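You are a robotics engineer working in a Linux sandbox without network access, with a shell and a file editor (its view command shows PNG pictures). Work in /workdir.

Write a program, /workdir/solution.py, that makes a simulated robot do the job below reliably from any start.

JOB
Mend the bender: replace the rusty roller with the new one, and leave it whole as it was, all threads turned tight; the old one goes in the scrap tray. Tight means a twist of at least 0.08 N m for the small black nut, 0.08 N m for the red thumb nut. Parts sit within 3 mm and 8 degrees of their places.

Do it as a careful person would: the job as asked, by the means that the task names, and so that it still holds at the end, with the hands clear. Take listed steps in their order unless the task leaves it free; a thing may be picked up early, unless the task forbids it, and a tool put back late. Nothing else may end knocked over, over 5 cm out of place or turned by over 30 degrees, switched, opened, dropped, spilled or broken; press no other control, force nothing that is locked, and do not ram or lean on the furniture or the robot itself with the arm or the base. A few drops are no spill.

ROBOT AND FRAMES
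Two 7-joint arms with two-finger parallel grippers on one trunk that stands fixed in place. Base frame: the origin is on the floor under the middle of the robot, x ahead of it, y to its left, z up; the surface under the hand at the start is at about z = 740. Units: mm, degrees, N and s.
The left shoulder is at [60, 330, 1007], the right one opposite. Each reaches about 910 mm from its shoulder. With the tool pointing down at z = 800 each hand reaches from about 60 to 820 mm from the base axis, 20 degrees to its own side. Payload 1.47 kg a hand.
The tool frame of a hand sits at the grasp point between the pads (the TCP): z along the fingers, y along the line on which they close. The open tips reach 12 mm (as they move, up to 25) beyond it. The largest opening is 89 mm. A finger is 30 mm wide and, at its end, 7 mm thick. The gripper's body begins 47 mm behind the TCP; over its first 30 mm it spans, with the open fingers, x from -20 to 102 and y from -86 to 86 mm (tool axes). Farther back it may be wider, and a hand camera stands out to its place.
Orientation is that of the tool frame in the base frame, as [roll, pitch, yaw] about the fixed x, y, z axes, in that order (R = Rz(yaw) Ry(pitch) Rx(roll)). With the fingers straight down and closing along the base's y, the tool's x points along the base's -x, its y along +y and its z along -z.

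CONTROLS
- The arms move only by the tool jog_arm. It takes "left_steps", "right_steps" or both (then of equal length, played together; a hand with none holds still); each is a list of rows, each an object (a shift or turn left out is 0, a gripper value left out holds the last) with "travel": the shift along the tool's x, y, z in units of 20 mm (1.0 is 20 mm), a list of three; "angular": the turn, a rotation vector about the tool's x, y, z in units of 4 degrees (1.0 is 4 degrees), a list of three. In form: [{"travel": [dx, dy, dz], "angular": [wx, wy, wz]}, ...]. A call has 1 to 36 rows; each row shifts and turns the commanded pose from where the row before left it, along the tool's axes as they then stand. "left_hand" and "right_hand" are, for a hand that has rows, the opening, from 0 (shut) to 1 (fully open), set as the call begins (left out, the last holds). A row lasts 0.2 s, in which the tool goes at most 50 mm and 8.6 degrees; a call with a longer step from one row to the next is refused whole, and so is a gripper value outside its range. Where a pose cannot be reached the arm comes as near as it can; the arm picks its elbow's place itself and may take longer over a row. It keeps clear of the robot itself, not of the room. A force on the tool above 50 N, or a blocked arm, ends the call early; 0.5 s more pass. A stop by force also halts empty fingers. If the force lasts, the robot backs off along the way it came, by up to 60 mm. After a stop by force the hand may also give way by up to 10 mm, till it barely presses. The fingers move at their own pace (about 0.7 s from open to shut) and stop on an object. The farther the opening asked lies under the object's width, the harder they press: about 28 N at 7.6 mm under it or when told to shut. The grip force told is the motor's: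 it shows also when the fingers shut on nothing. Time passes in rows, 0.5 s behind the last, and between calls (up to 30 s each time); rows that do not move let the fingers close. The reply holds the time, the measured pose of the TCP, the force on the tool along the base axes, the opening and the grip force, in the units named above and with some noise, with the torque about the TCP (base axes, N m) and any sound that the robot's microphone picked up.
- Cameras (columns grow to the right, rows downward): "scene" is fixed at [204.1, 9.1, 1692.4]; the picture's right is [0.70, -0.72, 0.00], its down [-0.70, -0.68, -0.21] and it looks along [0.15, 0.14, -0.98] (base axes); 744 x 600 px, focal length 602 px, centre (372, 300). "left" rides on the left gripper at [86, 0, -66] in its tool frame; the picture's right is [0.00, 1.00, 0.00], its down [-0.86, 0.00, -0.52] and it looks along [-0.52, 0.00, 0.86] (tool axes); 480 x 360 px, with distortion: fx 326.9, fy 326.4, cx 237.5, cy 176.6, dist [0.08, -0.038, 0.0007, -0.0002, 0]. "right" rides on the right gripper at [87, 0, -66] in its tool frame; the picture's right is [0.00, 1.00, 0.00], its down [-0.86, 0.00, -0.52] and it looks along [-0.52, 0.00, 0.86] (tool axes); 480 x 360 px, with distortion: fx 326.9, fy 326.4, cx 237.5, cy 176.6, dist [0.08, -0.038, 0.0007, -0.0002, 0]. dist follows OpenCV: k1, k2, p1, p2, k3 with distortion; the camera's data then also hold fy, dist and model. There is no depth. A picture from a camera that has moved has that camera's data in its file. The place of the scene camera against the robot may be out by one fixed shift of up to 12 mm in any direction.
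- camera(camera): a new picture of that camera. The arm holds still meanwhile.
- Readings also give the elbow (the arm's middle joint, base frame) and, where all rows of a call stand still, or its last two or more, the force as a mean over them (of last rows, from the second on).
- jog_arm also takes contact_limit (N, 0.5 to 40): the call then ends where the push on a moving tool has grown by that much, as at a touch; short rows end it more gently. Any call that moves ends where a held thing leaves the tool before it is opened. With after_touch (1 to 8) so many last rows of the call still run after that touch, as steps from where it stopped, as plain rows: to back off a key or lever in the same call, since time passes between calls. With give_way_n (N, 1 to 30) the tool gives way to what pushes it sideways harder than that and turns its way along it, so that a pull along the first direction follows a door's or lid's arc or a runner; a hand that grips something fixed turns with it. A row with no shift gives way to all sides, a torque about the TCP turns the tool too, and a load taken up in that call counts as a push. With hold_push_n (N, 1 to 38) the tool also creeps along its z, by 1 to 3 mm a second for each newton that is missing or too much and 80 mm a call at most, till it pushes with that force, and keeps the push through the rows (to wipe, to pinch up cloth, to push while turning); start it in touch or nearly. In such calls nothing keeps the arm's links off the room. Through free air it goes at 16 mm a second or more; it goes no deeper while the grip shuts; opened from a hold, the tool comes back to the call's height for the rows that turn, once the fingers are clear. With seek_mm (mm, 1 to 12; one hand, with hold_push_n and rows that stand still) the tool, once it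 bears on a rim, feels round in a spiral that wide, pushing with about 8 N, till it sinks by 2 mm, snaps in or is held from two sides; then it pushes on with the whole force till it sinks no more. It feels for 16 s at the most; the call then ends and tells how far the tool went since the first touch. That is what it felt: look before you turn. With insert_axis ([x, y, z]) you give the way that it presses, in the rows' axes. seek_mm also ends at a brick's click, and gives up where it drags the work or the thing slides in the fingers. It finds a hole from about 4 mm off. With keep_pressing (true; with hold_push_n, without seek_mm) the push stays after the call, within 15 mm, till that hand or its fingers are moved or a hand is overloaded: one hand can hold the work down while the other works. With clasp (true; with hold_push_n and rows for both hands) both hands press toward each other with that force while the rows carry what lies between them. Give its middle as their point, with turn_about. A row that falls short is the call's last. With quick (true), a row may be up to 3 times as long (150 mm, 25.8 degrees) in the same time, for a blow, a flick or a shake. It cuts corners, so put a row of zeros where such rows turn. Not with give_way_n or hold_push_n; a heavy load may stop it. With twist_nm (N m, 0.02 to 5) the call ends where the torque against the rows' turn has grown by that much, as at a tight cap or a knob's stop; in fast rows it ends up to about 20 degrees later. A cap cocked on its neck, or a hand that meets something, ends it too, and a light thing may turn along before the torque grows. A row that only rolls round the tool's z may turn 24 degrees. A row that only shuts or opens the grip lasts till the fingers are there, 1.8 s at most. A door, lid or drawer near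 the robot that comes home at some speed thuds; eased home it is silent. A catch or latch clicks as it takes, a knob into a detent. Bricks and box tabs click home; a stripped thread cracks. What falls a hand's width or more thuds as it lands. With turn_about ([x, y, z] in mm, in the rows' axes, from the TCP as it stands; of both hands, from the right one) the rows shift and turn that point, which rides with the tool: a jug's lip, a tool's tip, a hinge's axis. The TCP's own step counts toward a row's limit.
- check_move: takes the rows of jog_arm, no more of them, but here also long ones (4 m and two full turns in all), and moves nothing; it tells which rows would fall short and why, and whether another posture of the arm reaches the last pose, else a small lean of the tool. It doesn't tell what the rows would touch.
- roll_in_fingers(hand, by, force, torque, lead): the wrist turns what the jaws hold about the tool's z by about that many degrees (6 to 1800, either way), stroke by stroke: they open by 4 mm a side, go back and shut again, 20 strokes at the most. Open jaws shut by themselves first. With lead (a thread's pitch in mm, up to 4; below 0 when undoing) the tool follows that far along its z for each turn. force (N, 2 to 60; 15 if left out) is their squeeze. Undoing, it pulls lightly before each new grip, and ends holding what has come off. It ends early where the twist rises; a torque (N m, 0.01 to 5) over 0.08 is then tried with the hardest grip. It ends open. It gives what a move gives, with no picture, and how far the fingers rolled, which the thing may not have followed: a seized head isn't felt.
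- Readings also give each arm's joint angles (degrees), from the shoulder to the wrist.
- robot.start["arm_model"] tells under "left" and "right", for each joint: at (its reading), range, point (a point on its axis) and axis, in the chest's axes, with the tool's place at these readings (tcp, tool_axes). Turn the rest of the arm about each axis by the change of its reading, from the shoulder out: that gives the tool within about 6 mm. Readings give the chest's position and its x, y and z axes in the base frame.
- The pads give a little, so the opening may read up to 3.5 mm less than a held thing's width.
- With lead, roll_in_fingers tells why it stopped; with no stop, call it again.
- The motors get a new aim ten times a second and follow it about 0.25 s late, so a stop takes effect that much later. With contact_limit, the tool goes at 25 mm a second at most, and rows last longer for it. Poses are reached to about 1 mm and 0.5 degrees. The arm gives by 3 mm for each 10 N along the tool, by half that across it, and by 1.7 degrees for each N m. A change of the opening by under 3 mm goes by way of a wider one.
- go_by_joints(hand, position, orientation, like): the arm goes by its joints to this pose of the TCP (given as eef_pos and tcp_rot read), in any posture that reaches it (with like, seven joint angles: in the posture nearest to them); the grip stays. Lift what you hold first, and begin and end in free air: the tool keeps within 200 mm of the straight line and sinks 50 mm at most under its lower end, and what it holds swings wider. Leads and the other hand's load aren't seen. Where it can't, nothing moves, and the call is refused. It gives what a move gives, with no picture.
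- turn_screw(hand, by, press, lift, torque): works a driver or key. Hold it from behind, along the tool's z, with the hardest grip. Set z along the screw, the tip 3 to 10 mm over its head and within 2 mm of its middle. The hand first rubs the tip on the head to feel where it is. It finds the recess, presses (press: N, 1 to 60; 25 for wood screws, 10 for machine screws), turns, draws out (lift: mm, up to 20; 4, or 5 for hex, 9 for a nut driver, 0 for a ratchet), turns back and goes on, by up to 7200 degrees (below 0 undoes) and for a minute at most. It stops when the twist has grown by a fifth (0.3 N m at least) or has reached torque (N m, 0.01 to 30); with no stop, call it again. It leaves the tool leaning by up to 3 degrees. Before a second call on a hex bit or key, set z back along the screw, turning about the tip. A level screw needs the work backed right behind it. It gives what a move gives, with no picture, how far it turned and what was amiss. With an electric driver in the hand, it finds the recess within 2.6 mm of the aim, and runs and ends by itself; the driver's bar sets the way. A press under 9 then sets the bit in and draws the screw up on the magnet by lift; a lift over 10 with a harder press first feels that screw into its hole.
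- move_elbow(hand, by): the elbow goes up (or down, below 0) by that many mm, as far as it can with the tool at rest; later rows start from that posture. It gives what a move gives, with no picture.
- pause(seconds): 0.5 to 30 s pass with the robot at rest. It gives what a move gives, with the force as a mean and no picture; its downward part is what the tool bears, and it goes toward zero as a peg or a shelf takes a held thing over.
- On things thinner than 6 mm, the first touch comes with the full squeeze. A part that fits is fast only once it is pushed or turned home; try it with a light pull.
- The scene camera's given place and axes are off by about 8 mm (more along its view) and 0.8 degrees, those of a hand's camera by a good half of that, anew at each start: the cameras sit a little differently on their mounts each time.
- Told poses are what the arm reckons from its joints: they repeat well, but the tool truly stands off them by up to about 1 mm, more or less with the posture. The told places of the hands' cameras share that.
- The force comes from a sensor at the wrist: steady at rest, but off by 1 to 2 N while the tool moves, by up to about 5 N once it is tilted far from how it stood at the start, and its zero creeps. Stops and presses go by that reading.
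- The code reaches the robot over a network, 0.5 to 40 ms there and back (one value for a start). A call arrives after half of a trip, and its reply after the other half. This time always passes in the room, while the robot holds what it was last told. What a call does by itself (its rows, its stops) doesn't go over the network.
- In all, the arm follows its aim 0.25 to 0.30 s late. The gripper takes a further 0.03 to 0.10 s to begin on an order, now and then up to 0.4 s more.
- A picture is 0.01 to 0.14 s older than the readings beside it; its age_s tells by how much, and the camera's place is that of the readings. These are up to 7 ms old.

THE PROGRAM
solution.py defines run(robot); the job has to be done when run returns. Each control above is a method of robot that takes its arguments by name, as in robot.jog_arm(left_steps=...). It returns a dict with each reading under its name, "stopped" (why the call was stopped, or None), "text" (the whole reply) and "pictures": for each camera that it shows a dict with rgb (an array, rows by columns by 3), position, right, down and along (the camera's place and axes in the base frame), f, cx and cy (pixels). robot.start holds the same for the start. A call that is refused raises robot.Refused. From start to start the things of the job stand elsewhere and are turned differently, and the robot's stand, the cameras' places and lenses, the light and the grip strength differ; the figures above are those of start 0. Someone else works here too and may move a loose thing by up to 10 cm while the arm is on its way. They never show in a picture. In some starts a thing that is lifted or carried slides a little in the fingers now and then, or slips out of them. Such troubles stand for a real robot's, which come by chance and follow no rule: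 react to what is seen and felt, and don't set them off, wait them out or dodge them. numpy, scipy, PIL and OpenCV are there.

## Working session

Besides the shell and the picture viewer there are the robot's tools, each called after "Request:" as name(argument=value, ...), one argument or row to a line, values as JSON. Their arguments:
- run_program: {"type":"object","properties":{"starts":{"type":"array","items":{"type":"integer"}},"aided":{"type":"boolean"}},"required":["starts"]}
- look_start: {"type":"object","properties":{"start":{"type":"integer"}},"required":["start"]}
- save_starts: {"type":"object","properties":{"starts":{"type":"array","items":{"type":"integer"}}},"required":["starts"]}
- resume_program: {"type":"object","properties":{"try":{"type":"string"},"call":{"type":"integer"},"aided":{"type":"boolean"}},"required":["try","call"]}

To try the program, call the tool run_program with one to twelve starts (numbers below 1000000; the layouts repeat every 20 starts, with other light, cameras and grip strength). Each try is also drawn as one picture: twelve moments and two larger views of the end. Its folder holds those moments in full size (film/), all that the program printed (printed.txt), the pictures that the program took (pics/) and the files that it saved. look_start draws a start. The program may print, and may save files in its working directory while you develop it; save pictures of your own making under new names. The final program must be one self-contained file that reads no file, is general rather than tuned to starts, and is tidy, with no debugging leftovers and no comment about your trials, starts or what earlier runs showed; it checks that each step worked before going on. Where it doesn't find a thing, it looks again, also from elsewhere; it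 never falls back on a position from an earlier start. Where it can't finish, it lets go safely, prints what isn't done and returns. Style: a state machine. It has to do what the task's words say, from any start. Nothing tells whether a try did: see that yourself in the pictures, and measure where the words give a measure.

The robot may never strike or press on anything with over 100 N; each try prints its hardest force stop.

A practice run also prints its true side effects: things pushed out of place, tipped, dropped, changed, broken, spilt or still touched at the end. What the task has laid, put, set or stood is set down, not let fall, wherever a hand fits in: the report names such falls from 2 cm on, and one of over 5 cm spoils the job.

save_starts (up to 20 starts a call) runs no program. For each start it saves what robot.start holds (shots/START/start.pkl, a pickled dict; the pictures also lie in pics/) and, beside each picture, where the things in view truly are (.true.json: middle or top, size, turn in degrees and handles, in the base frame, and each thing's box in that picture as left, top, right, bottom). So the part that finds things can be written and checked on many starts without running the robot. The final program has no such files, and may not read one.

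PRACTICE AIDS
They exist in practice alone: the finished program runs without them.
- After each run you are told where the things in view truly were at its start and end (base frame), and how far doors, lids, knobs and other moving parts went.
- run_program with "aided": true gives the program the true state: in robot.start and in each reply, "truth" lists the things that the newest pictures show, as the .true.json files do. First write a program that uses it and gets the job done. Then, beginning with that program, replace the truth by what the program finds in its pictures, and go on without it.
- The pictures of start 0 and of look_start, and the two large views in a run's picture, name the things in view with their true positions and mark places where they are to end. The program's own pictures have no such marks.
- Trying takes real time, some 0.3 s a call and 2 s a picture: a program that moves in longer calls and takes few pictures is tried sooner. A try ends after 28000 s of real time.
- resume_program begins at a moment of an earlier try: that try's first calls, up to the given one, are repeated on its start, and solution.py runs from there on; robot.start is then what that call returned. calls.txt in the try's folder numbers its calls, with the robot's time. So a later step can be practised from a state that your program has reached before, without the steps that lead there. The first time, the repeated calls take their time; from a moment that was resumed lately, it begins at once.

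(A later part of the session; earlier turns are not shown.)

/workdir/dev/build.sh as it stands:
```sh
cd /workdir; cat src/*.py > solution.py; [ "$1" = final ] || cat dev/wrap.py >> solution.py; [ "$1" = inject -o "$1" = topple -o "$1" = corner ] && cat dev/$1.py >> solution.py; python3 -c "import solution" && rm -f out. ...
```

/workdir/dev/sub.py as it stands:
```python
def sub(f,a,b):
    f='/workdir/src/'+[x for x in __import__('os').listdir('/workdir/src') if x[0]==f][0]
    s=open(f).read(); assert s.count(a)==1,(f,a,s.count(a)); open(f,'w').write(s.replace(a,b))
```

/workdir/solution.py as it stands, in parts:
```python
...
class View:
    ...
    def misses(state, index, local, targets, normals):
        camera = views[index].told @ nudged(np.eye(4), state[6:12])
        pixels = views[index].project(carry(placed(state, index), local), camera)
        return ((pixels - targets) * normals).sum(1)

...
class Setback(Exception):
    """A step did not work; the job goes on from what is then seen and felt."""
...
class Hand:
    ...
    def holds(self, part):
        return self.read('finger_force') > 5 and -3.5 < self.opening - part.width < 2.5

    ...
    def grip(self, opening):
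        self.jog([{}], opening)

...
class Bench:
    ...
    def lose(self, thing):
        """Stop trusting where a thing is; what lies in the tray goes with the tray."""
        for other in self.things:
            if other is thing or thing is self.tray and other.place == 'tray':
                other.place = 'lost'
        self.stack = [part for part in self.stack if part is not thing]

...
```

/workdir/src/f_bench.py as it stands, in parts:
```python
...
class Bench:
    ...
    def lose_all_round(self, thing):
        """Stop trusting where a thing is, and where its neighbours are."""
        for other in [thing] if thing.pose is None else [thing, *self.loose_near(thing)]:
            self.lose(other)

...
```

```bash
cd /workdir && sed -n 286,495p src/g_job.py
```

```text
    def twist(self, angle, torque):
        """Turn a gripped nut clockwise, by that angle at most. Returns whether it stood against the torque."""
        hand = self.hand
        stopped = hand.move(hand.stance - [0, 0, 0, angle, 0, 0], angle=angle / 30,
                            twist_nm=torque - min(hand.read('moment')[2], 0))
        pads_slip = not stopped and hand.read('moment')[2] > torque / 2
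        return 'torque' in stopped or pads_slip

    # ------------------------------------------------------------ states: getting ready

    def park_left_arm(self):
        left = self.left
        if left.read('elbow')[2] < left.shoulder[2] + 235:
            left.use('move_elbow', by=300)
        joints = left.read('joint angles')
        left.take_posture(np.array([joints[0], 0, 12 - joints[0], 70, 0, 35, joints[6]]))
        return self.find_bender

    def find_bender(self):
        bench, bender = self.bench, self.bench.bender
        self.hand.go(raised(self.hand.aim, bench.level + 400 - self.hand.aim[2, 3]), opening=FULL_OPENING)
        for x, y in [(440, 0), (440, 200), (600, 0), (440, -200), (600, 200), (600, -200)]:
            view = self.look_down_at(x, y)
            pose, score = max((sighting for depth in MOUNT_DEPTHS
                               for sighting in sightings(view, bender, bench.level + depth, np.array([x, y]), 350)),
                              key=lambda sighting: sighting[1], default=(None, 0))
            if score > 0.3:
                bender.place, bender.pose = 'table', raised(pose, bench.level - pose[2, 3])
                bench.stack = [bench.rusty, bench.crank, bench.spacer, bench.nut]
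                bench.crank_yaw = yaw_of(bender.pose) - 90
                for part in bench.stack:
                    part.place, part.pose = 'post', bench.on_post(part, bench.crank_yaw)
                return self.survey
        raise Setback('the bender is not to be seen')

    def survey(self):
        x, y = self.bench.post[:2]
        self.overview = [self.look_down_at(x + ahead, y + aside) for ahead, aside in [(20, 180), (130, 0), (20, -150)]]
        self.bench.chart(self.overview)
        return self.measure_bender

    def measure_bender(self):
        """Place the bender exactly, and with it the table's level and the camera on its mount."""
        bench, bender, hand = self.bench, self.bench.bender, self.hand
        views = []
        for x, y, distance, yaw in [(0, 30, 200, -235), (-15, -20, 250, -170), (0, 20, 200, -10),
                                    (20, 0, 270, -70), (0, -10, 180, -90)]:
            pose = camera_aimed_at(bench.post + [x, y, 45], distance, yaw)
            views.append(self.look_from(self.choose(raised(pose, rise) for rise in (0, 30, 60))))
        blocks = bender.blocks + [block.lifted(bench.nut.seat) for block in bench.nut.blocks]
        others = bench.bodies(bender, bench.nut)
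        pose, share = calibrated(views, blocks, bender.pose, bench.nut, others)
        if share < 0.45:
            raise Setback('the views of the bender do not agree')
        bench.move_bender(pose)
        self.nut_level = self.feel_nut()
        bench.level = self.nut_level - tip_reach(0) - bench.nut.seat - bench.nut.height
        pose, _ = fit(views, blocks, raised(pose, bench.level - pose[2, 3]), [3, 3, 0, 0, 0, 1], others,
                      (3, 2, 1.5), calibrate=True)
        bench.move_bender(pose)
        self.mount = views[0].mount
        for view in self.overview:
            view.mount = self.mount
        bench.chart(self.overview)
        pose, score = self.seen_on_post(views[-2], bench.crank, [bench.crank.seat])
        if score > SURE:
            bench.crank.pose, bench.crank_yaw = pose, yaw_of(pose)
        hand.grip(FULL_OPENING)
        return self.decide

    def feel_nut(self):
        """The height of the hand when its shut fingers rest on the thumb nut."""
        bench, hand = self.bench, self.hand
        top = bench.post + [0, 0, bench.nut.seat + bench.nut.height + tip_reach(0)]
        touch = pose_of(top, hand_axes(-90))
        self.travel(raised(touch, 16), opening=0)
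        if not hand.move(raised(touch, -8), shift=1.2, contact_limit=2):
            raise Setback('the thumb nut is not to be felt')
        level = hand.pose[2, 3]
        hand.go(raised(touch, 20))
        return level

    # ------------------------------------------------------------ states: what next

    def wanted(self):
        """The part that is to go on the post next, if it is time for one."""
        bench = self.bench
        ready = self.guides_tight and bench.rusty.place == 'tray' and self.stack_is_right()
        return bench.goal[len(bench.stack)] if ready and len(bench.stack) < len(bench.goal) else None

    def stack_is_right(self):
        stack = self.bench.stack
        return stack == self.bench.goal[:len(stack)] and all(map(self.bench.is_home, stack))

    def decide(self):
        bench = self.bench
        if self.held is bench.rusty and not self.held.toppled and bench.tray.place != 'lost':
            return self.scrap
        if self.held:
            return self.put_on if self.held is self.wanted() and self.good_grasp else self.put_aside
        self.hand.use('move_elbow', by=200)
        self.part = next((thing for thing in bench.things if thing.place == 'lost'), None)
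        if self.part:
            return self.search
        self.part = next(filter(bench.lies_on_bender, bench.things), None)
        if self.part:
            return self.take
        if not self.stack_is_right():
            self.part = bench.stack[-1]
            return self.unscrew if self.part is bench.nut else self.take
        if bench.rusty.place != 'tray':
            self.part = bench.rusty
            return self.take
        if not self.guides_tight:
            return self.tighten_guides
        self.part = self.wanted()
        if self.part:
            return self.take
        return self.inspect if self.nut_tight else self.screw_on

    def recover(self):
        """After a setback: find out what the fingers hold, and get clear of the work."""
        hand, bench = self.hand, self.bench
        if self.nut_level is None:
            return self.park_left_arm
        if self.held and hand.holds(self.held):
            if self.depth_on_post() > 3:
                self.good_grasp = False
                if hand.move(raised(hand.aim, self.depth_on_post()), shift=4, contact_limit=10):
                    self.let_go('lost')
        elif self.held:
            self.let_go('lost')
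        if not self.held:
            hand.rise_to(bench.level + 120, shift=4, contact_limit=10)
        if hand.is_wound_up or not self.held:
            self.unwind()
        return self.decide

    def search(self):
        thing, bench = self.part, self.bench
        self.hand.rise_to(bench.level + 150)
        self.hand.grip(FULL_OPENING)
        searches = [self.search_table]
        if thing.seat and thing.pose is not None:
            searches.insert(gap(thing.pose[:3, 3], bench.post) > 40, self.search_post)
        for search in searches:
            pose = search(thing)
            if pose is not None:
                bench.note(thing, pose)
                return self.decide
        self.vain_searches += 1
        if self.vain_searches == MOST_VAIN_SEARCHES:
            return self.give_up
        bench.lose_all_round(thing)
        raise Setback(f'the {thing.name} is not to be seen')

    def search_post(self, part):
        bench = self.bench
        self.travel(self.choose(camera_aimed_at(bench.post + [0, -10, 60], 190, yaw) for yaw in (-30, -90)))
        turns = range(-45, 45, 6) if part.period == 90 else range(-90, 90, 4)
        pose, score = self.seen_on_post(self.look_at_post(), part, np.arange(part.seat, THREAD_START + 2, 2.5), turns)
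        if score > SURE + 0.1:
            return bench.on_post(part, yaw_of(pose), pose[2, 3] - bench.level)
        return self.confirm(part, bench.on_post(part, yaw_of(part.pose), PLATE_TOP)) if part is bench.crank else None

    def search_table(self, thing):
        tried = []
        for views in self.searching_views(thing):
            found = [sighting for view in views for sighting in self.bench.sightings(view, thing)]
            for pose, score in sorted(found, key=lambda sighting: -sighting[1])[:4]:
                if score > 0.15 and all(gap(pose[:3, 3], place) > 12 for place in tried):
                    tried.append(pose[:3, 3])
                    pose = self.confirm(thing, pose)
                    if pose is not None:
                        return pose
        return None

    def searching_views(self, thing):
        x, y = self.bench.post[:2]
        yield self.overview if thing.pose is None else [self.look_down_at(*thing.pose[:2, 3], 300)]
        for ahead, aside in [(0, 0), (0, -200), (0, 200), (170, -120), (170, 120), (-80, -100), (-80, 100)]:
            yield [self.look_down_at(x + ahead, y + aside, 420)]

    def close_views(self, point, distance, others):
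        """Views of a point from two sides, as far as the arm gets there, past the other things where it can."""
        outward = self.hand.bearing(point) - 180
        lean = np.interp(gap(point, self.hand.shoulder), [480, 750], [0, 35])
        around = point + np.array([10 * heading(angle) + [0, 0, 5] for angle in range(0, 360, 60)])

        def is_blocked(pose):
            return hidden(around, carry(pose, CAMERA_PLACE), others).mean() > 0.3

        for side in [(-20, lean), (0, lean + 10), (-50, lean)], [(70, 0), (45, lean), (110, 0), (45, lean + 20)]:
            poses = [camera_aimed_at(point, distance + more, outward + aside, tip)
                     for more in (0, 50, 120) for aside, tip in side]
            try:
                yield self.look_from(self.choose(sorted(poses, key=is_blocked)))
            except Setback as setback:
                print(f'no close view from one side: {setback}')

    def confirm(self, thing, near):
        """The pose of a thing, upright or not, if close views show it near the given one."""
        bench, others = self.bench, self.bench.bodies(thing)
        views = list(self.close_views(carry(near, thing.middle), 260 if thing is bench.tray else 190, others))
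        found = [settle(view, thing, near, 12, FINE_TURNS if thing.period else [0], others) for view in views]
        poses = [pose for pose, score in found if score > SURE]
        if poses and (thing is bench.tray or len(poses) == len(views) and gap(poses[0][:3, 3], poses[-1][:3, 3]) < 2.5):
            return poses[0]
        if len(views) < 2 or thing is bench.tray:
```

```bash
cd /workdir && cat > dev/e41.py <<'EOF'
import sys
sys.path.insert(0,'/workdir/dev')
from sub import sub
sub('g', """        if short < 5.5:
            hand.grip(0)
        if not hand.holds(part):
            hand.grip(opening)
            self.misses.append(grip)
            (self.bench.lose if short < 5.5 else self.bench.lose_all_round)(part)
            raise Setback(f'the fingers did not get round the {part.name}')
""", """        self.misses.append(grip)
        if short > 5.5:
            self.bench.lose_all_round(part)
            raise Setback(f'the fingers did not get down round the {part.name}')
        hand.grip(0)
        if not hand.holds(part):
            hand.grip(opening)
            self.bench.lose(part)
            raise Setback(f'the fingers did not close on the {part.name}')
""")
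EOF
python3 dev/e41.py && sh dev/build.sh && awk 'length>120' src/*.py; python3 -m py_compile solution.py && python3 -m pyflakes solution.py 2>/dev/null | head; sed -n 222,245p src/g_job.py
```

```text
1909 solution.py
        return None

    def close_on(self, part, grip):
        """Go down round a part, shut the fingers, and learn how it sits in them."""
        hand, opening = self.hand, self.hand.opening
        hand.move(grip, shift=4, contact_limit=5)
        short = np.linalg.norm((hand.pose - grip)[:3, 3])
        self.misses.append(grip)
        if short > 5.5:
            self.bench.lose_all_round(part)
            raise Setback(f'the fingers did not get down round the {part.name}')
        hand.grip(0)
        if not hand.holds(part):
            hand.grip(opening)
            self.bench.lose(part)
            raise Setback(f'the fingers did not close on the {part.name}')
        self.misses.clear()
        self.source = carry(part.pose, part.skin)
        self.held, self.grasp, self.good_grasp = part, np.linalg.inv(hand.pose) @ part.pose, False
        if short < 2.5 and not (part is self.bench.crank and part.toppled):
            self.measure_grasp()

    def measure_grasp(self):
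        """The pads have centred the part and turned it square to them; the camera, if it sees it, tells the rest."""
```

Request:
run_program(
  starts=[179,187,191,194,195,197,201,203,207,211,214,217],
  aided=true,
)

```text
start 179: the program ran to its end; ended at 687 s after 290 calls; force stops 0; side effects: none; picture: runs/041_start179/film.png
truly, at the start (base frame, mm): new roller middle [434.0, -142.0, 758.0], turned -20.0 degrees; brass guide roller middle [376.0, 53.0, 767.0], turned -90.0 degrees; brass guide roller middle [376.0, -13.0, 767.0], turned -90.0 degrees; crank middle [353.0, -14.0, 805.0], turned -90.0 degrees; white spacer middle [353.0, 20.0, 802.0], turned -90.0 degrees; small black nut middle [376.0, 53.0, 779.0], turned -90.0 degrees; small black nut middle [376.0, -13.0, 779.0], turned -90.0 degrees; red thumb nut middle [353.0, 20.0, 813.0], turned -90.0 degrees; rusty roller middle [353.0, 20.0, 778.0], turned -90.0 degrees; scrap top [307.0, 205.0, 744.0], turned -108.0 degrees; knob carton middle [433.0, -300.0, 752.0], turned -96.0 degrees; pickup carton middle [518.0, -290.0, 753.0], turned -86.0 degrees; pick carton middle [353.0, -290.0, 749.0], turned -82.0 degrees; scrap tray middle [307.0, 205.0, 754.0], turned -108.0 degrees; bender leaflet middle [638.0, 96.0, 873.0], turned -100.0 degrees; wax tin middle [273.0, -300.0, 749.0], turned -90.0 degrees
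truly, at the end (base frame, mm): new roller middle [353.0, 20.0, 778.0], turned 0.0 degrees; brass guide roller middle [376.0, 53.0, 767.0], turned -90.0 degrees; brass guide roller middle [376.0, -13.0, 767.0], turned -90.0 degrees; crank middle [353.0, -14.0, 805.0], turned -91.0 degrees; white spacer middle [353.0, 20.0, 802.0], turned 116.0 degrees; small black nut middle [376.0, 53.0, 779.0], turned -90.0 degrees; small black nut middle [376.0, -13.0, 779.0], turned -90.0 degrees; red thumb nut middle [353.0, 20.0, 813.0], turned -1.0 degrees; rusty roller middle [307.0, 205.0, 762.0], turned -115.0 degrees; scrap top [307.0, 205.0, 744.0], turned -108.0 degrees; scrap tray middle [307.0, 205.0, 754.0], turned -108.0 degrees; bender leaflet middle [638.0, 96.0, 873.0], turned -100.0 degrees
truly, parts that move: blue card box inner wall turns from 90 (shut) to 0 (open) degrees: 0 at the start, 0 to 0 on the way, 0 at the end
put_on: stopped in row 2 (right hand): the held thing left the tool
The bender is mended and the rusty roller is in the scrap tray.

start 187: the program ran to its end; ended at 668 s after 255 calls; force stops 0; side effects: none; picture: runs/041_start187/film.png
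truly, at the start (base frame, mm): new roller middle [310.0, 130.0, 758.0], turned -6.0 degrees; brass guide roller middle [376.0, 53.0, 767.0], turned -90.0 degrees; brass guide roller middle [376.0, -13.0, 767.0], turned -90.0 degrees; crank middle [353.0, -14.0, 805.0], turned -90.0 degrees; small black nut middle [376.0, 53.0, 779.0], turned -90.0 degrees; small black nut middle [376.0, -13.0, 779.0], turned -90.0 degrees; red thumb nut middle [353.0, 20.0, 813.0], turned -90.0 degrees; rusty roller middle [353.0, 20.0, 778.0], turned -90.0 degrees; scrap top [304.0, 252.0, 744.0], turned -124.0 degrees; bender leaflet middle [581.0, 146.0, 873.0], turned -92.0 degrees; scrap tray middle [304.0, 252.0, 754.0], turned -124.0 degrees; pickup carton middle [518.0, -290.0, 753.0], turned -86.0 degrees; knob carton middle [433.0, -300.0, 752.0], turned -96.0 degrees; pick carton middle [353.0, -290.0, 749.0], turned -82.0 degrees; wax tin middle [273.0, -300.0, 749.0], turned -90.0 degrees
truly, at the end (base frame, mm): new roller middle [353.0, 20.0, 778.0], turned 0.0 degrees; brass guide roller middle [376.0, 53.0, 767.0], turned -90.0 degrees; brass guide roller middle [376.0, -13.0, 767.0], turned -90.0 degrees; crank middle [353.0, -14.0, 805.0], turned -91.0 degrees; small black nut middle [376.0, 53.0, 779.0], turned -90.0 degrees; small black nut middle [376.0, -13.0, 779.0], turned -90.0 degrees; red thumb nut middle [353.0, 20.0, 813.0], turned -91.0 degrees; rusty roller middle [303.0, 252.0, 762.0], turned -113.0 degrees; scrap top [304.0, 252.0, 744.0], turned -124.0 degrees; bender leaflet middle [581.0, 146.0, 873.0], turned -92.0 degrees; scrap tray middle [304.0, 252.0, 754.0], turned -124.0 degrees
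The bender is mended and the rusty roller is in the scrap tray.

start 191: the program ran to its end; ended at 647 s after 254 calls; force stops 0; side effects: none; picture: runs/041_start191/film.png
truly, at the start (base frame, mm): new roller middle [483.0, 112.0, 758.0], turned 29.0 degrees; brass guide roller middle [376.0, 53.0, 767.0], turned -90.0 degrees; brass guide roller middle [376.0, -13.0, 767.0], turned -90.0 degrees; crank middle [353.0, -14.0, 805.0], turned -90.0 degrees; small black nut middle [376.0, 53.0, 779.0], turned -90.0 degrees; small black nut middle [376.0, -13.0, 779.0], turned -90.0 degrees; red thumb nut middle [353.0, 20.0, 813.0], turned -90.0 degrees; rusty roller middle [353.0, 20.0, 778.0], turned -90.0 degrees; scrap top [360.0, 246.0, 744.0], turned -82.0 degrees; scrap tray middle [360.0, 246.0, 754.0], turned -82.0 degrees; bender leaflet middle [668.0, 96.0, 873.0], turned -101.0 degrees; pick carton middle [353.0, -290.0, 749.0], turned -82.0 degrees; knob carton middle [433.0, -300.0, 752.0], turned -96.0 degrees; pickup carton middle [518.0, -290.0, 753.0], turned -86.0 degrees; wax tin middle [273.0, -300.0, 749.0], turned -90.0 degrees
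truly, at the end (base frame, mm): new roller middle [353.0, 20.0, 778.0], turned 1.0 degrees; brass guide roller middle [376.0, 53.0, 767.0], turned -90.0 degrees; brass guide roller middle [376.0, -13.0, 767.0], turned -90.0 degrees; crank middle [354.0, -15.0, 805.0], turned -90.0 degrees; small black nut middle [376.0, 53.0, 779.0], turned -90.0 degrees; small black nut middle [376.0, -13.0, 779.0], turned -90.0 degrees; red thumb nut middle [353.0, 20.0, 813.0], turned -1.0 degrees; rusty roller middle [359.0, 244.0, 762.0], turned -117.0 degrees; scrap top [360.0, 246.0, 744.0], turned -82.0 degrees; scrap tray middle [360.0, 246.0, 754.0], turned -82.0 degrees; bender leaflet middle [668.0, 96.0, 873.0], turned -101.0 degrees
The bender is mended and the rusty roller is in the scrap tray.

start 194: the program ran to its end; ended at 699 s after 271 calls; force stops 0; side effects: none; picture: runs/041_start194/film.png
truly, at the start (base frame, mm): new roller middle [462.0, 109.0, 758.0], turned 123.0 degrees; brass guide roller middle [376.0, 53.0, 767.0], turned -90.0 degrees; brass guide roller middle [376.0, -13.0, 767.0], turned -90.0 degrees; crank middle [353.0, -14.0, 805.0], turned -90.0 degrees; white spacer middle [353.0, 20.0, 802.0], turned -90.0 degrees; small black nut middle [376.0, 53.0, 779.0], turned -90.0 degrees; small black nut middle [376.0, -13.0, 779.0], turned -90.0 degrees; red thumb nut middle [353.0, 20.0, 813.0], turned -90.0 degrees; rusty roller middle [353.0, 20.0, 778.0], turned -90.0 degrees; scrap top [372.0, 269.0, 744.0], turned -61.0 degrees; bender leaflet middle [651.0, 166.0, 873.0], turned -100.0 degrees; scrap tray middle [372.0, 269.0, 754.0], turned -61.0 degrees; pickup carton middle [518.0, -290.0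, 753.0], turned -86.0 degrees; knob carton middle [433.0, -300.0, 752.0], turned -96.0 degrees
truly, at the end (base frame, mm): new roller middle [353.0, 20.0, 778.0], turned 91.0 degrees; brass guide roller middle [376.0, 53.0, 767.0], turned -90.0 degrees; brass guide roller middle [376.0, -13.0, 767.0], turned -90.0 degrees; crank middle [353.0, -14.0, 805.0], turned -90.0 degrees; white spacer middle [353.0, 20.0, 802.0], turned 121.0 degrees; small black nut middle [376.0, 53.0, 779.0], turned -90.0 degrees; small black nut middle [376.0, -13.0, 779.0], turned -90.0 degrees; red thumb nut middle [353.0, 20.0, 813.0], turned 0.0 degrees; rusty roller middle [373.0, 269.0, 762.0], turned -118.0 degrees; scrap top [372.0, 269.0, 744.0], turned -61.0 degrees; scrap tray middle [372.0, 269.0, 754.0], turned -61.0 degrees; bender leaflet middle [651.0, 166.0, 873.0], turned -100.0 degrees
truly, parts that move: blue card box inner wall turns from 90 (shut) to 0 (open) degrees: 0 at the start, 0 to 0 on the way, 0 at the end; blue card box left front ear turns from 90 (shut) to 0 (open) degrees: -0 at the start, -0 to -0 on the way, -0 at the end; blue card box wall top turns from 90 (shut) to 0 (open) degrees: 0 at the start, 0 to 0 on the way, 0 at the end
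The bender is mended and the rusty roller is in the scrap tray.

start 195: the program ran to its end; ended at 702 s after 306 calls; force stops 0; side effects: none; picture: runs/041_start195/film.png
truly, at the start (base frame, mm): new roller middle [717.0, -107.0, 758.0], turned -160.0 degrees; brass guide roller middle [576.0, 53.0, 767.0], turned -90.0 degrees; brass guide roller middle [576.0, -13.0, 767.0], turned -90.0 degrees; crank middle [553.0, -14.0, 805.0], turned -90.0 degrees; white spacer middle [553.0, 20.0, 802.0], turned -90.0 degrees; small black nut middle [576.0, 53.0, 779.0], turned -90.0 degrees; small black nut middle [576.0, -13.0, 779.0], turned -90.0 degrees; red thumb nut middle [553.0, 20.0, 813.0], turned -90.0 degrees; rusty roller middle [553.0, 20.0, 778.0], turned -90.0 degrees; scrap top [614.0, 260.0, 744.0], turned -87.0 degrees; wax tin middle [473.0, -300.0, 749.0], turned -90.0 degrees; pick carton middle [553.0, -290.0, 749.0], turned -82.0 degrees; knob carton middle [633.0, -300.0, 752.0], turned -96.0 degrees; pickup carton middle [718.0, -290.0, 753.0], turned -86.0 degrees; blue card box inner wall middle [603.0, -421.0, 741.0], turned to 0.0 degrees (shut 90.0, open 0.0)
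truly, at the end (base frame, mm): new roller middle [553.0, 20.0, 778.0], turned -180.0 degrees; brass guide roller middle [576.0, 53.0, 767.0], turned -90.0 degrees; brass guide roller middle [576.0, -13.0, 767.0], turned -90.0 degrees; crank middle [553.0, -14.0, 805.0], turned -90.0 degrees; white spacer middle [553.0, 20.0, 802.0], turned 104.0 degrees; small black nut middle [576.0, 53.0, 779.0], turned -90.0 degrees; small black nut middle [576.0, -13.0, 779.0], turned -90.0 degrees; red thumb nut middle [553.0, 20.0, 813.0], turned -77.0 degrees; rusty roller middle [612.0, 258.0, 762.0], turned -133.0 degrees; scrap top [614.0, 260.0, 744.0], turned -87.0 degrees; scrap tray middle [614.0, 260.0, 754.0], turned -87.0 degrees; bender leaflet middle [869.0, 75.0, 873.0], turned -86.0 degrees
truly, parts that move: blue card box inner wall turns from 90 (shut) to 0 (open) degrees: 0 at the start, 0 to 0 on the way, 0 at the end; blue card box wall top turns from 90 (shut) to 0 (open) degrees: 0 at the start, 0 to 0 on the way, 0 at the end; blue card box front wall turns from 90 (shut) to 0 (open) degrees: -0 at the start, -0 to -0 on the way, -0 at the end
put_on: the crank has slid in the fingers
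The bender is mended and the rusty roller is in the scrap tray.

start 197: the program ran to its end; ended at 737 s after 335 calls; force stops 0; side effects: none; picture: runs/041_start197/film.png
truly, at the start (base frame, mm): new roller middle [585.0, -165.0, 758.0], turned 118.0 degrees; brass guide roller middle [576.0, 53.0, 767.0], turned -90.0 degrees; brass guide roller middle [576.0, -13.0, 767.0], turned -90.0 degrees; crank middle [553.0, -14.0, 805.0], turned -90.0 degrees; white spacer middle [553.0, 20.0, 802.0], turned -90.0 degrees; small black nut middle [576.0, 53.0, 779.0], turned -90.0 degrees; small black nut middle [576.0, -13.0, 779.0], turned -90.0 degrees; red thumb nut middle [553.0, 20.0, 813.0], turned -90.0 degrees; rusty roller middle [553.0, 20.0, 778.0], turned -90.0 degrees; scrap top [494.0, 241.0, 744.0], turned -120.0 degrees; wax tin middle [473.0, -300.0, 749.0], turned -90.0 degrees; pick carton middle [553.0, -290.0, 749.0], turned -82.0 degrees; scrap tray middle [494.0, 241.0, 754.0], turned -120.0 degrees; knob carton middle [633.0, -300.0, 752.0], turned -96.0 degrees; blue card box inner wall middle [603.0, -421.0, 741.0], turned to 0.0 degrees (shut 90.0, open 0.0); blue card box right front ear middle [475.0, -481.0, 741.0], turned to -0.0 degrees (shut 90.0, open 0.0)
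truly, at the end (base frame, mm): new roller middle [553.0, 20.0, 778.0], turned 91.0 degrees; brass guide roller middle [576.0, 53.0, 767.0], turned -90.0 degrees; brass guide roller middle [576.0, -13.0, 767.0], turned -90.0 degrees; crank middle [554.0, -14.0, 805.0], turned -90.0 degrees; white spacer middle [553.0, 20.0, 802.0], turned 171.0 degrees; small black nut middle [576.0, 53.0, 779.0], turned -90.0 degrees; small black nut middle [576.0, -13.0, 779.0], turned -90.0 degrees; red thumb nut middle [553.0, 20.0, 813.0], turned -91.0 degrees; rusty roller middle [491.0, 237.0, 762.0], turned -127.0 degrees; scrap top [494.0, 241.0, 744.0], turned -120.0 degrees; bender leaflet middle [783.0, 132.0, 873.0], turned -90.0 degrees; scrap tray middle [494.0, 241.0, 754.0], turned -120.0 degrees
truly, parts that move: blue card box inner wall turns from 90 (shut) to 0 (open) degrees: 0 at the start, 0 to 0 on the way, 0 at the end; blue card box right front ear turns from 90 (shut) to 0 (open) degrees: -0 at the start, -0 to -0 on the way, -0 at the end
lift: stopped in row 15 (right hand): the held thing left the tool
put_on: stopped in row 3 (right hand): the held thing left the tool
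put_on: the white spacer has slid in the fingers
The bender is mended and the rusty roller is in the scrap tray.

start 201: the program ran to its end; ended at 639 s after 251 calls; force stops 0; side effects: none; picture: runs/041_start201/film.png
truly, at the start (base frame, mm): new roller middle [438.0, 119.0, 758.0], turned 168.0 degrees; brass guide roller middle [376.0, 53.0, 767.0], turned -90.0 degrees; brass guide roller middle [376.0, -13.0, 767.0], turned -90.0 degrees; crank middle [353.0, -14.0, 805.0], turned -90.0 degrees; small black nut middle [376.0, 53.0, 779.0], turned -90.0 degrees; small black nut middle [376.0, -13.0, 779.0], turned -90.0 degrees; red thumb nut middle [353.0, 20.0, 813.0], turned -90.0 degrees; rusty roller middle [353.0, 20.0, 778.0], turned -90.0 degrees; scrap top [307.0, 247.0, 744.0], turned -60.0 degrees; bender leaflet middle [592.0, 131.0, 873.0], turned -91.0 degrees; scrap tray middle [307.0, 247.0, 754.0], turned -60.0 degrees; pick carton middle [353.0, -290.0, 749.0], turned -82.0 degrees; knob carton middle [433.0, -300.0, 752.0], turned -96.0 degrees; pickup carton middle [518.0, -290.0, 753.0], turned -86.0 degrees
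truly, at the end (base frame, mm): new roller middle [353.0, 20.0, 778.0], turned -180.0 degrees; brass guide roller middle [376.0, 53.0, 767.0], turned -90.0 degrees; brass guide roller middle [376.0, -13.0, 767.0], turned -90.0 degrees; crank middle [353.0, -15.0, 805.0], turned -90.0 degrees; small black nut middle [376.0, 53.0, 779.0], turned -90.0 degrees; small black nut middle [376.0, -13.0, 779.0], turned -90.0 degrees; red thumb nut middle [353.0, 20.0, 813.0], turned -61.0 degrees; rusty roller middle [307.0, 247.0, 762.0], turned -113.0 degrees; scrap top [307.0, 247.0, 744.0], turned -60.0 degrees; bender leaflet middle [592.0, 131.0, 873.0], turned -91.0 degrees; scrap tray middle [307.0, 247.0, 754.0], turned -60.0 degrees
The bender is mended and the rusty roller is in the scrap tray.

start 203: the program ran to its end; ended at 641 s after 263 calls; force stops 0; side effects: none; picture: runs/041_start203/film.png
truly, at the start (base frame, mm): new roller middle [255.0, -102.0, 758.0], turned 53.0 degrees; brass guide roller middle [376.0, 153.0, 767.0], turned -90.0 degrees; brass guide roller middle [376.0, 87.0, 767.0], turned -90.0 degrees; crank middle [353.0, 85.0, 805.0], turned -90.0 degrees; small black nut middle [376.0, 153.0, 779.0], turned -90.0 degrees; small black nut middle [376.0, 87.0, 779.0], turned -90.0 degrees; red thumb nut middle [353.0, 120.0, 813.0], turned -90.0 degrees; rusty roller middle [353.0, 120.0, 778.0], turned -90.0 degrees; scrap top [353.0, 367.0, 744.0], turned -73.0 degrees; scrap tray middle [353.0, 367.0, 754.0], turned -73.0 degrees; pickup carton middle [518.0, -190.0, 753.0], turned -86.0 degrees; knob carton middle [433.0, -200.0, 752.0], turned -96.0 degrees; pick carton middle [353.0, -190.0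, 749.0], turned -82.0 degrees; bender leaflet middle [656.0, 227.0, 873.0], turned -92.0 degrees; wax tin middle [273.0, -200.0, 749.0], turned -90.0 degrees; blue card box inner wall middle [403.0, -321.0, 741.0], turned to 0.0 degrees (shut 90.0, open 0.0)
truly, at the end (base frame, mm): new roller middle [353.0, 120.0, 778.0], turned 90.0 degrees; brass guide roller middle [376.0, 153.0, 767.0], turned -90.0 degrees; brass guide roller middle [376.0, 87.0, 767.0], turned -90.0 degrees; crank middle [353.0, 85.0, 805.0], turned -90.0 degrees; small black nut middle [376.0, 153.0, 779.0], turned -90.0 degrees; small black nut middle [376.0, 87.0, 779.0], turned -90.0 degrees; red thumb nut middle [353.0, 120.0, 813.0], turned -91.0 degrees; rusty roller middle [355.0, 366.0, 762.0], turned -113.0 degrees; scrap top [353.0, 367.0, 744.0], turned -73.0 degrees; scrap tray middle [353.0, 367.0, 754.0], turned -73.0 degrees; bender leaflet middle [656.0, 227.0, 873.0], turned -92.0 degrees
truly, parts that move: blue card box inner wall turns from 90 (shut) to 0 (open) degrees: 0 at the start, 0 to 0 on the way, 0 at the end; blue card box right front ear turns from 90 (shut) to 0 (open) degrees: -0 at the start, -0 to -0 on the way, -0 at the end; blue card box wall top turns from 90 (shut) to 0 (open) degrees: 0 at the start, 0 to 0 on the way, 0 at the end
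The bender is mended and the rusty roller is in the scrap tray.

start 207: the program ran to its end; ended at 665 s after 255 calls; force stops 0; side effects: none; picture: runs/041_start207/film.png
truly, at the start (base frame, mm): new roller middle [310.0, 130.0, 758.0], turned -6.0 degrees; brass guide roller middle [376.0, 53.0, 767.0], turned -90.0 degrees; brass guide roller middle [376.0, -13.0, 767.0], turned -90.0 degrees; crank middle [353.0, -15.0, 805.0], turned -90.0 degrees; white spacer middle [353.0, 20.0, 802.0], turned -90.0 degrees; small black nut middle [376.0, 53.0, 779.0], turned -90.0 degrees; small black nut middle [376.0, -13.0, 779.0], turned -90.0 degrees; red thumb nut middle [353.0, 20.0, 813.0], turned -90.0 degrees; rusty roller middle [353.0, 20.0, 778.0], turned -90.0 degrees; scrap top [304.0, 251.0, 744.0], turned -124.0 degrees; scrap tray middle [304.0, 251.0, 754.0], turned -124.0 degrees; bender leaflet middle [581.0, 146.0, 873.0], turned -92.0 degrees; pick carton middle [353.0, -290.0, 749.0], turned -82.0 degrees; knob carton middle [433.0, -300.0, 752.0], turned -96.0 degrees; pickup carton middle [518.0, -290.0, 753.0], turned -86.0 degrees
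truly, at the end (base frame, mm): new roller middle [353.0, 20.0, 778.0], turned 1.0 degrees; brass guide roller middle [376.0, 53.0, 767.0], turned -90.0 degrees; brass guide roller middle [376.0, -13.0, 767.0], turned -90.0 degrees; crank middle [354.0, -15.0, 805.0], turned -89.0 degrees; white spacer middle [353.0, 20.0, 802.0], turned 136.0 degrees; small black nut middle [376.0, 53.0, 779.0], turned -90.0 degrees; small black nut middle [376.0, -13.0, 779.0], turned -90.0 degrees; red thumb nut middle [353.0, 20.0, 813.0], turned -60.0 degrees; rusty roller middle [305.0, 252.0, 762.0], turned -113.0 degrees; scrap top [304.0, 251.0, 744.0], turned -124.0 degrees; bender leaflet middle [581.0, 146.0, 873.0], turned -92.0 degrees; scrap tray middle [304.0, 251.0, 754.0], turned -124.0 degrees
The bender is mended and the rusty roller is in the scrap tray.

start 211: the program ran to its end; ended at 650 s after 253 calls; force stops 0; side effects: none; picture: runs/041_start211/film.png
truly, at the start (base frame, mm): new roller middle [483.0, 112.0, 758.0], turned 29.0 degrees; brass guide roller middle [376.0, 53.0, 767.0], turned -90.0 degrees; brass guide roller middle [376.0, -13.0, 767.0], turned -90.0 degrees; crank middle [353.0, -14.0, 805.0], turned -90.0 degrees; white spacer middle [353.0, 20.0, 802.0], turned -90.0 degrees; small black nut middle [376.0, 53.0, 779.0], turned -90.0 degrees; small black nut middle [376.0, -13.0, 779.0], turned -90.0 degrees; red thumb nut middle [353.0, 20.0, 813.0], turned -90.0 degrees; rusty roller middle [353.0, 20.0, 778.0], turned -90.0 degrees; scrap top [360.0, 246.0, 744.0], turned -82.0 degrees; scrap tray middle [360.0, 246.0, 754.0], turned -82.0 degrees; pick carton middle [353.0, -290.0, 749.0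], turned -82.0 degrees; knob carton middle [433.0, -300.0, 752.0], turned -96.0 degrees; pickup carton middle [518.0, -290.0, 753.0], turned -86.0 degrees; bender leaflet middle [668.0, 96.0, 873.0], turned -101.0 degrees
truly, at the end (base frame, mm): new roller middle [353.0, 20.0, 778.0], turned 1.0 degrees; brass guide roller middle [376.0, 53.0, 767.0], turned -90.0 degrees; brass guide roller middle [376.0, -13.0, 767.0], turned -90.0 degrees; crank middle [353.0, -14.0, 805.0], turned -90.0 degrees; white spacer middle [353.0, 20.0, 802.0], turned 162.0 degrees; small black nut middle [376.0, 53.0, 779.0], turned -90.0 degrees; small black nut middle [376.0, -13.0, 779.0], turned -90.0 degrees; red thumb nut middle [353.0, 20.0, 813.0], turned -16.0 degrees; rusty roller middle [360.0, 246.0, 762.0], turned -118.0 degrees; scrap top [360.0, 246.0, 744.0], turned -82.0 degrees; scrap tray middle [360.0, 246.0, 754.0], turned -82.0 degrees; bender leaflet middle [668.0, 96.0, 873.0], turned -101.0 degrees
The bender is mended and the rusty roller is in the scrap tray.

start 214: the program ran to its end; ended at 712 s after 293 calls; force stops 0; side effects: none; picture: runs/041_start214/film.png
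truly, at the start (base frame, mm): new roller middle [462.0, 109.0, 758.0], turned 123.0 degrees; brass guide roller middle [376.0, 53.0, 767.0], turned -90.0 degrees; brass guide roller middle [376.0, -13.0, 767.0], turned -90.0 degrees; crank middle [353.0, -15.0, 805.0], turned -90.0 degrees; white spacer middle [353.0, 20.0, 802.0], turned -90.0 degrees; small black nut middle [376.0, 53.0, 779.0], turned -90.0 degrees; small black nut middle [376.0, -13.0, 779.0], turned -90.0 degrees; red thumb nut middle [353.0, 20.0, 813.0], turned -90.0 degrees; rusty roller middle [353.0, 20.0, 778.0], turned -90.0 degrees; scrap top [372.0, 269.0, 744.0], turned -61.0 degrees; knob carton middle [433.0, -300.0, 752.0], turned -96.0 degrees; pickup carton middle [518.0, -290.0, 753.0], turned -86.0 degrees; pick carton middle [353.0, -290.0, 749.0], turned -82.0 degrees; scrap tray middle [372.0, 269.0, 754.0], turned -61.0 degrees; wax tin middle [273.0, -300.0, 749.0], turned -90.0 degrees; bender leaflet middle [651.0, 166.0, 873.0], turned -100.0 degrees
truly, at the end (base frame, mm): new roller middle [353.0, 20.0, 778.0], turned 91.0 degrees; brass guide roller middle [376.0, 53.0, 767.0], turned -90.0 degrees; brass guide roller middle [376.0, -13.0, 767.0], turned -90.0 degrees; crank middle [353.0, -15.0, 805.0], turned -90.0 degrees; white spacer middle [353.0, 20.0, 802.0], turned -173.0 degrees; small black nut middle [376.0, 53.0, 779.0], turned -90.0 degrees; small black nut middle [376.0, -13.0, 779.0], turned -90.0 degrees; red thumb nut middle [353.0, 20.0, 813.0], turned -1.0 degrees; rusty roller middle [372.0, 269.0, 762.0], turned -117.0 degrees; scrap top [372.0, 269.0, 744.0], turned -61.0 degrees; scrap tray middle [372.0, 269.0, 754.0], turned -61.0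 degrees; bender leaflet middle [651.0, 166.0, 873.0], turned -100.0 degrees
truly, parts that move: blue card box inner wall turns from 90 (shut) to 0 (open) degrees: 0 at the start, 0 to 0 on the way, 0 at the end
lift: stopped in row 9 (right hand): the force on the tool changed by as much as was asked
put_on: stopped in row 3 (right hand): the held thing left the tool
The bender is mended and the rusty roller is in the scrap tray.

start 217: the program ran to its end; ended at 658 s after 261 calls; force stops 0; side effects: none; picture: runs/041_start217/film.png
truly, at the start (base frame, mm): new roller middle [585.0, -165.0, 758.0], turned 118.0 degrees; brass guide roller middle [576.0, 53.0, 767.0], turned -90.0 degrees; brass guide roller middle [576.0, -13.0, 767.0], turned -90.0 degrees; crank middle [553.0, -15.0, 805.0], turned -90.0 degrees; white spacer middle [553.0, 20.0, 802.0], turned -90.0 degrees; small black nut middle [576.0, 53.0, 779.0], turned -90.0 degrees; small black nut middle [576.0, -13.0, 779.0], turned -90.0 degrees; red thumb nut middle [553.0, 20.0, 813.0], turned -90.0 degrees; rusty roller middle [553.0, 20.0, 778.0], turned -90.0 degrees; scrap top [494.0, 241.0, 744.0], turned -120.0 degrees; scrap tray middle [494.0, 241.0, 754.0], turned -120.0 degrees; wax tin middle [473.0, -300.0, 749.0], turned -90.0 degrees; pick carton middle [553.0, -290.0, 749.0], turned -82.0 degrees; bender leaflet middle [783.0, 132.0, 873.0], turned -90.0 degrees
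truly, at the end (base frame, mm): new roller middle [553.0, 20.0, 778.0], turned 90.0 degrees; brass guide roller middle [576.0, 53.0, 767.0], turned -90.0 degrees; brass guide roller middle [576.0, -13.0, 767.0], turned -90.0 degrees; crank middle [553.0, -15.0, 805.0], turned -90.0 degrees; white spacer middle [553.0, 20.0, 802.0], turned 110.0 degrees; small black nut middle [576.0, 53.0, 779.0], turned -90.0 degrees; small black nut middle [576.0, -13.0, 779.0], turned -90.0 degrees; red thumb nut middle [553.0, 20.0, 813.0], turned -91.0 degrees; rusty roller middle [494.0, 241.0, 762.0], turned -152.0 degrees; scrap top [494.0, 241.0, 744.0], turned -120.0 degrees; bender leaflet middle [783.0, 132.0, 873.0], turned -90.0 degrees; scrap tray middle [494.0, 241.0, 754.0], turned -120.0 degrees
truly, parts that move: blue card box inner wall turns from 90 (shut) to 0 (open) degrees: 0 at the start, 0 to 0 on the way, 0 at the end; blue card box wall top turns from 90 (shut) to 0 (open) degrees: 0 at the start, 0 to 0 on the way, 0 at the end
The bender is mended and the rusty roller is in the scrap tray.
```

```bash
cd /workdir && cp -r src dev/src_041 && cat dev/build.sh && ls dev | head -100 && cat dev/topple.py 2>/dev/null | head -60
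```

```text
cd /workdir; cat src/*.py > solution.py; [ "$1" = final ] || cat dev/wrap.py >> solution.py; [ "$1" = inject -o "$1" = topple -o "$1" = corner ] && cat dev/$1.py >> solution.py; python3 -c "import solution" && rm -f out.txt; wc -l solution.py
base.py
base2.py
base3.py
build.sh
cam.py
corner.py
crop.py
data.py
dims.py
drops.py
e1.py
e10.py
e11.py
e12.py
e2.py
e3.py
e37.py
e38.py
e39.py
e4.py
e40.py
e41.py
e5.py
e6.py
e7.py
e8.py
e9.py
fk.py
inject.py
j6.pkl
j6.py
j6b.py
joints.py
lay.py
lib.py
m014.pkl
new_tumbled.py
o.sh
pre.sh
rl.py
s1.py
scan.py
shape.py
shape_probe.py
sheet.py
show.py
src_019
src_024
src_029
src_030
src_033
src_035
src_036
src_040
src_041
story.py
sub.py
t1.py
t10.py
t11.py
t12.py
t13.py
t14.py
t15.py
t16.py
t17.py
t18.py
t19.py
t2.py
t20.py
t21.py
t22.py
t23.py
t24.py
t25.py
t26.py
t27.py
t28.py
t29.py
t3.py
t30.py
t31.py
t32.py
t33.py
t37.py
t38.py
t4.py
t5.py
t6.py
t7.py
t8.py
t9.py
topple.py
wrap.py


# ======================= development fault injection (not part of the final program)
import random
_TOPPLE = {'red thumb nut': 0.4, 'crank': 1.0, 'rusty roller': 0.7, 'new roller': 1.0}
_decide = Job.decide
def _toppling(j):
    s = j.robot
    if 'rng' not in s.__dict__:
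        s.rng = random.Random(int(np.asarray(s.start['pictures']['scene']['rgb']).sum())); s.done = set()
    part, b, h = j.held, j.bench, j.hand
    if part and part.name in _TOPPLE and part.name not in s.done:
        s.done.add(part.name)
        if s.rng.random() < _TOPPLE[part.name]:
            s.state = 'topple'; _log('!! INJECT', part.name, 'topple')
            tilt = {'red thumb nut': s.rng.uniform(75, 105), 'crank': s.rng.uniform(80, 100)}.get(part.name, s.rng.uniform(90, 105))
            def poses():
                for p in itertools.islice(b.free_places(b.spacer, h.shoulder), 0, 2000, 4):
                    if b.clearance(p[None, :3, 3] + [0, 0, 10], part) > 55:
                        for yaw, sgn in itertools.product((-180, -140, -220, -90, -100), (1, -1)):
                            ax = hand_axes(yaw + 90) @ turn('x', sgn * tilt) if part is b.crank else hand_axes(yaw, tilt)
                            g = j.resting(ax, p[:3, 3] + [0, 0, 8])
                            yield g
            try:
                g = j.choose(itertools.islice(poses(), 200))
                j.travel(raised(g, 60)); h.move(g, shift=4, contact_limit=4)
                h.grip(part.width + 30); h.jog([{}] * 4); h.grip(0)
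                s.note(s.r.camera(camera='scene'))
                h.move(raised(h.aim, 60)); h.move(np.r_[h.stance[:4] + [0, 0, 40, 0], 0, 0])
            except Setback as e:
                _log('!! topple failed', e)
                if h.holds(part): return j.recover
            raise Setback('toppled')
    return _decide(j)
_toppling.__name__ = 'decide'
Job.decide = _toppling
```

View /workdir/runs/041_start214/film.png

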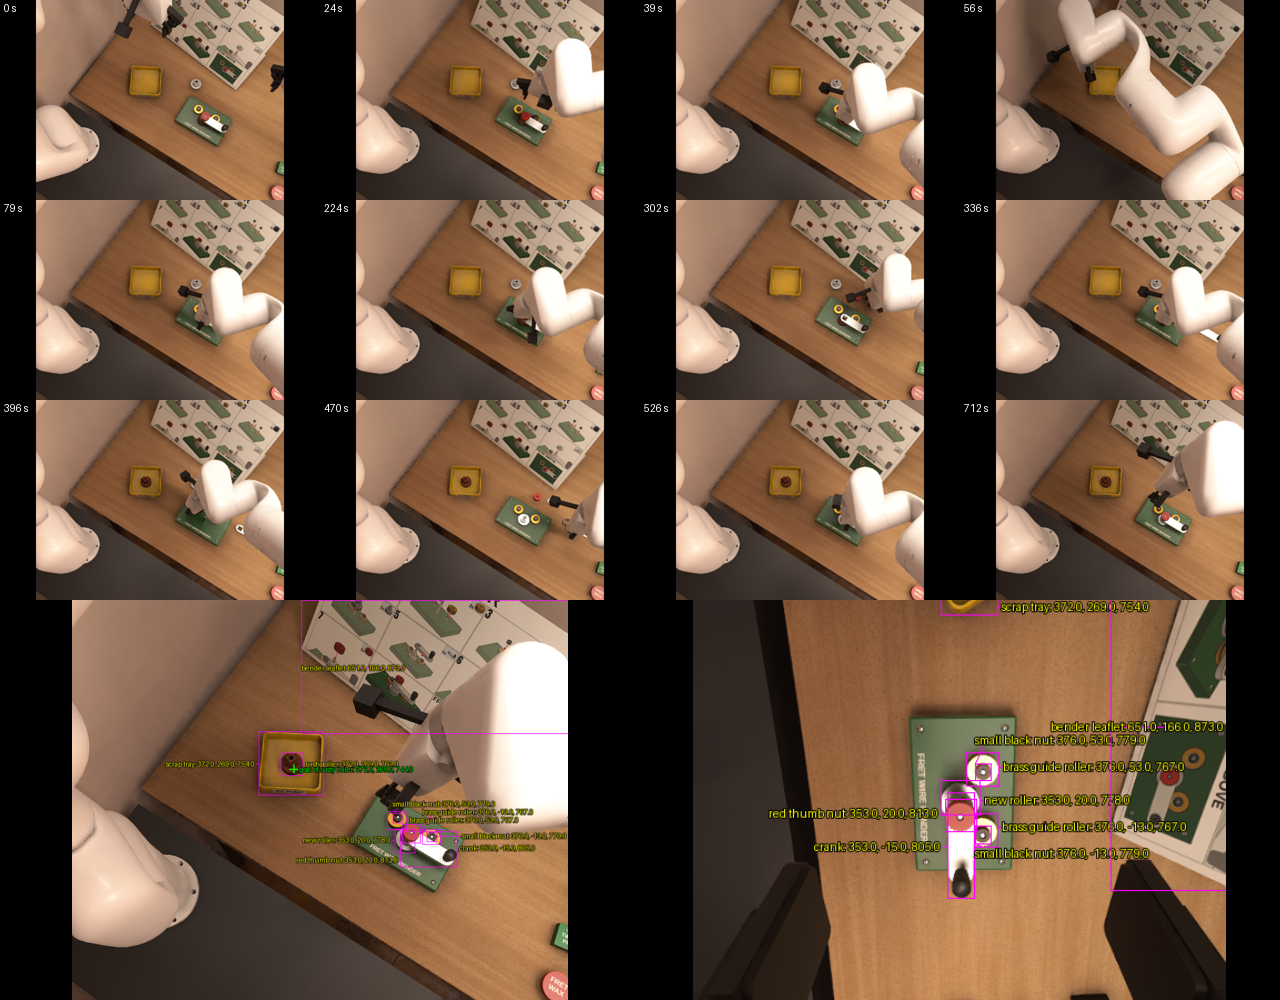

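```bash
cd /workdir && sh dev/build.sh topple
```

```text
1945 solution.py
```

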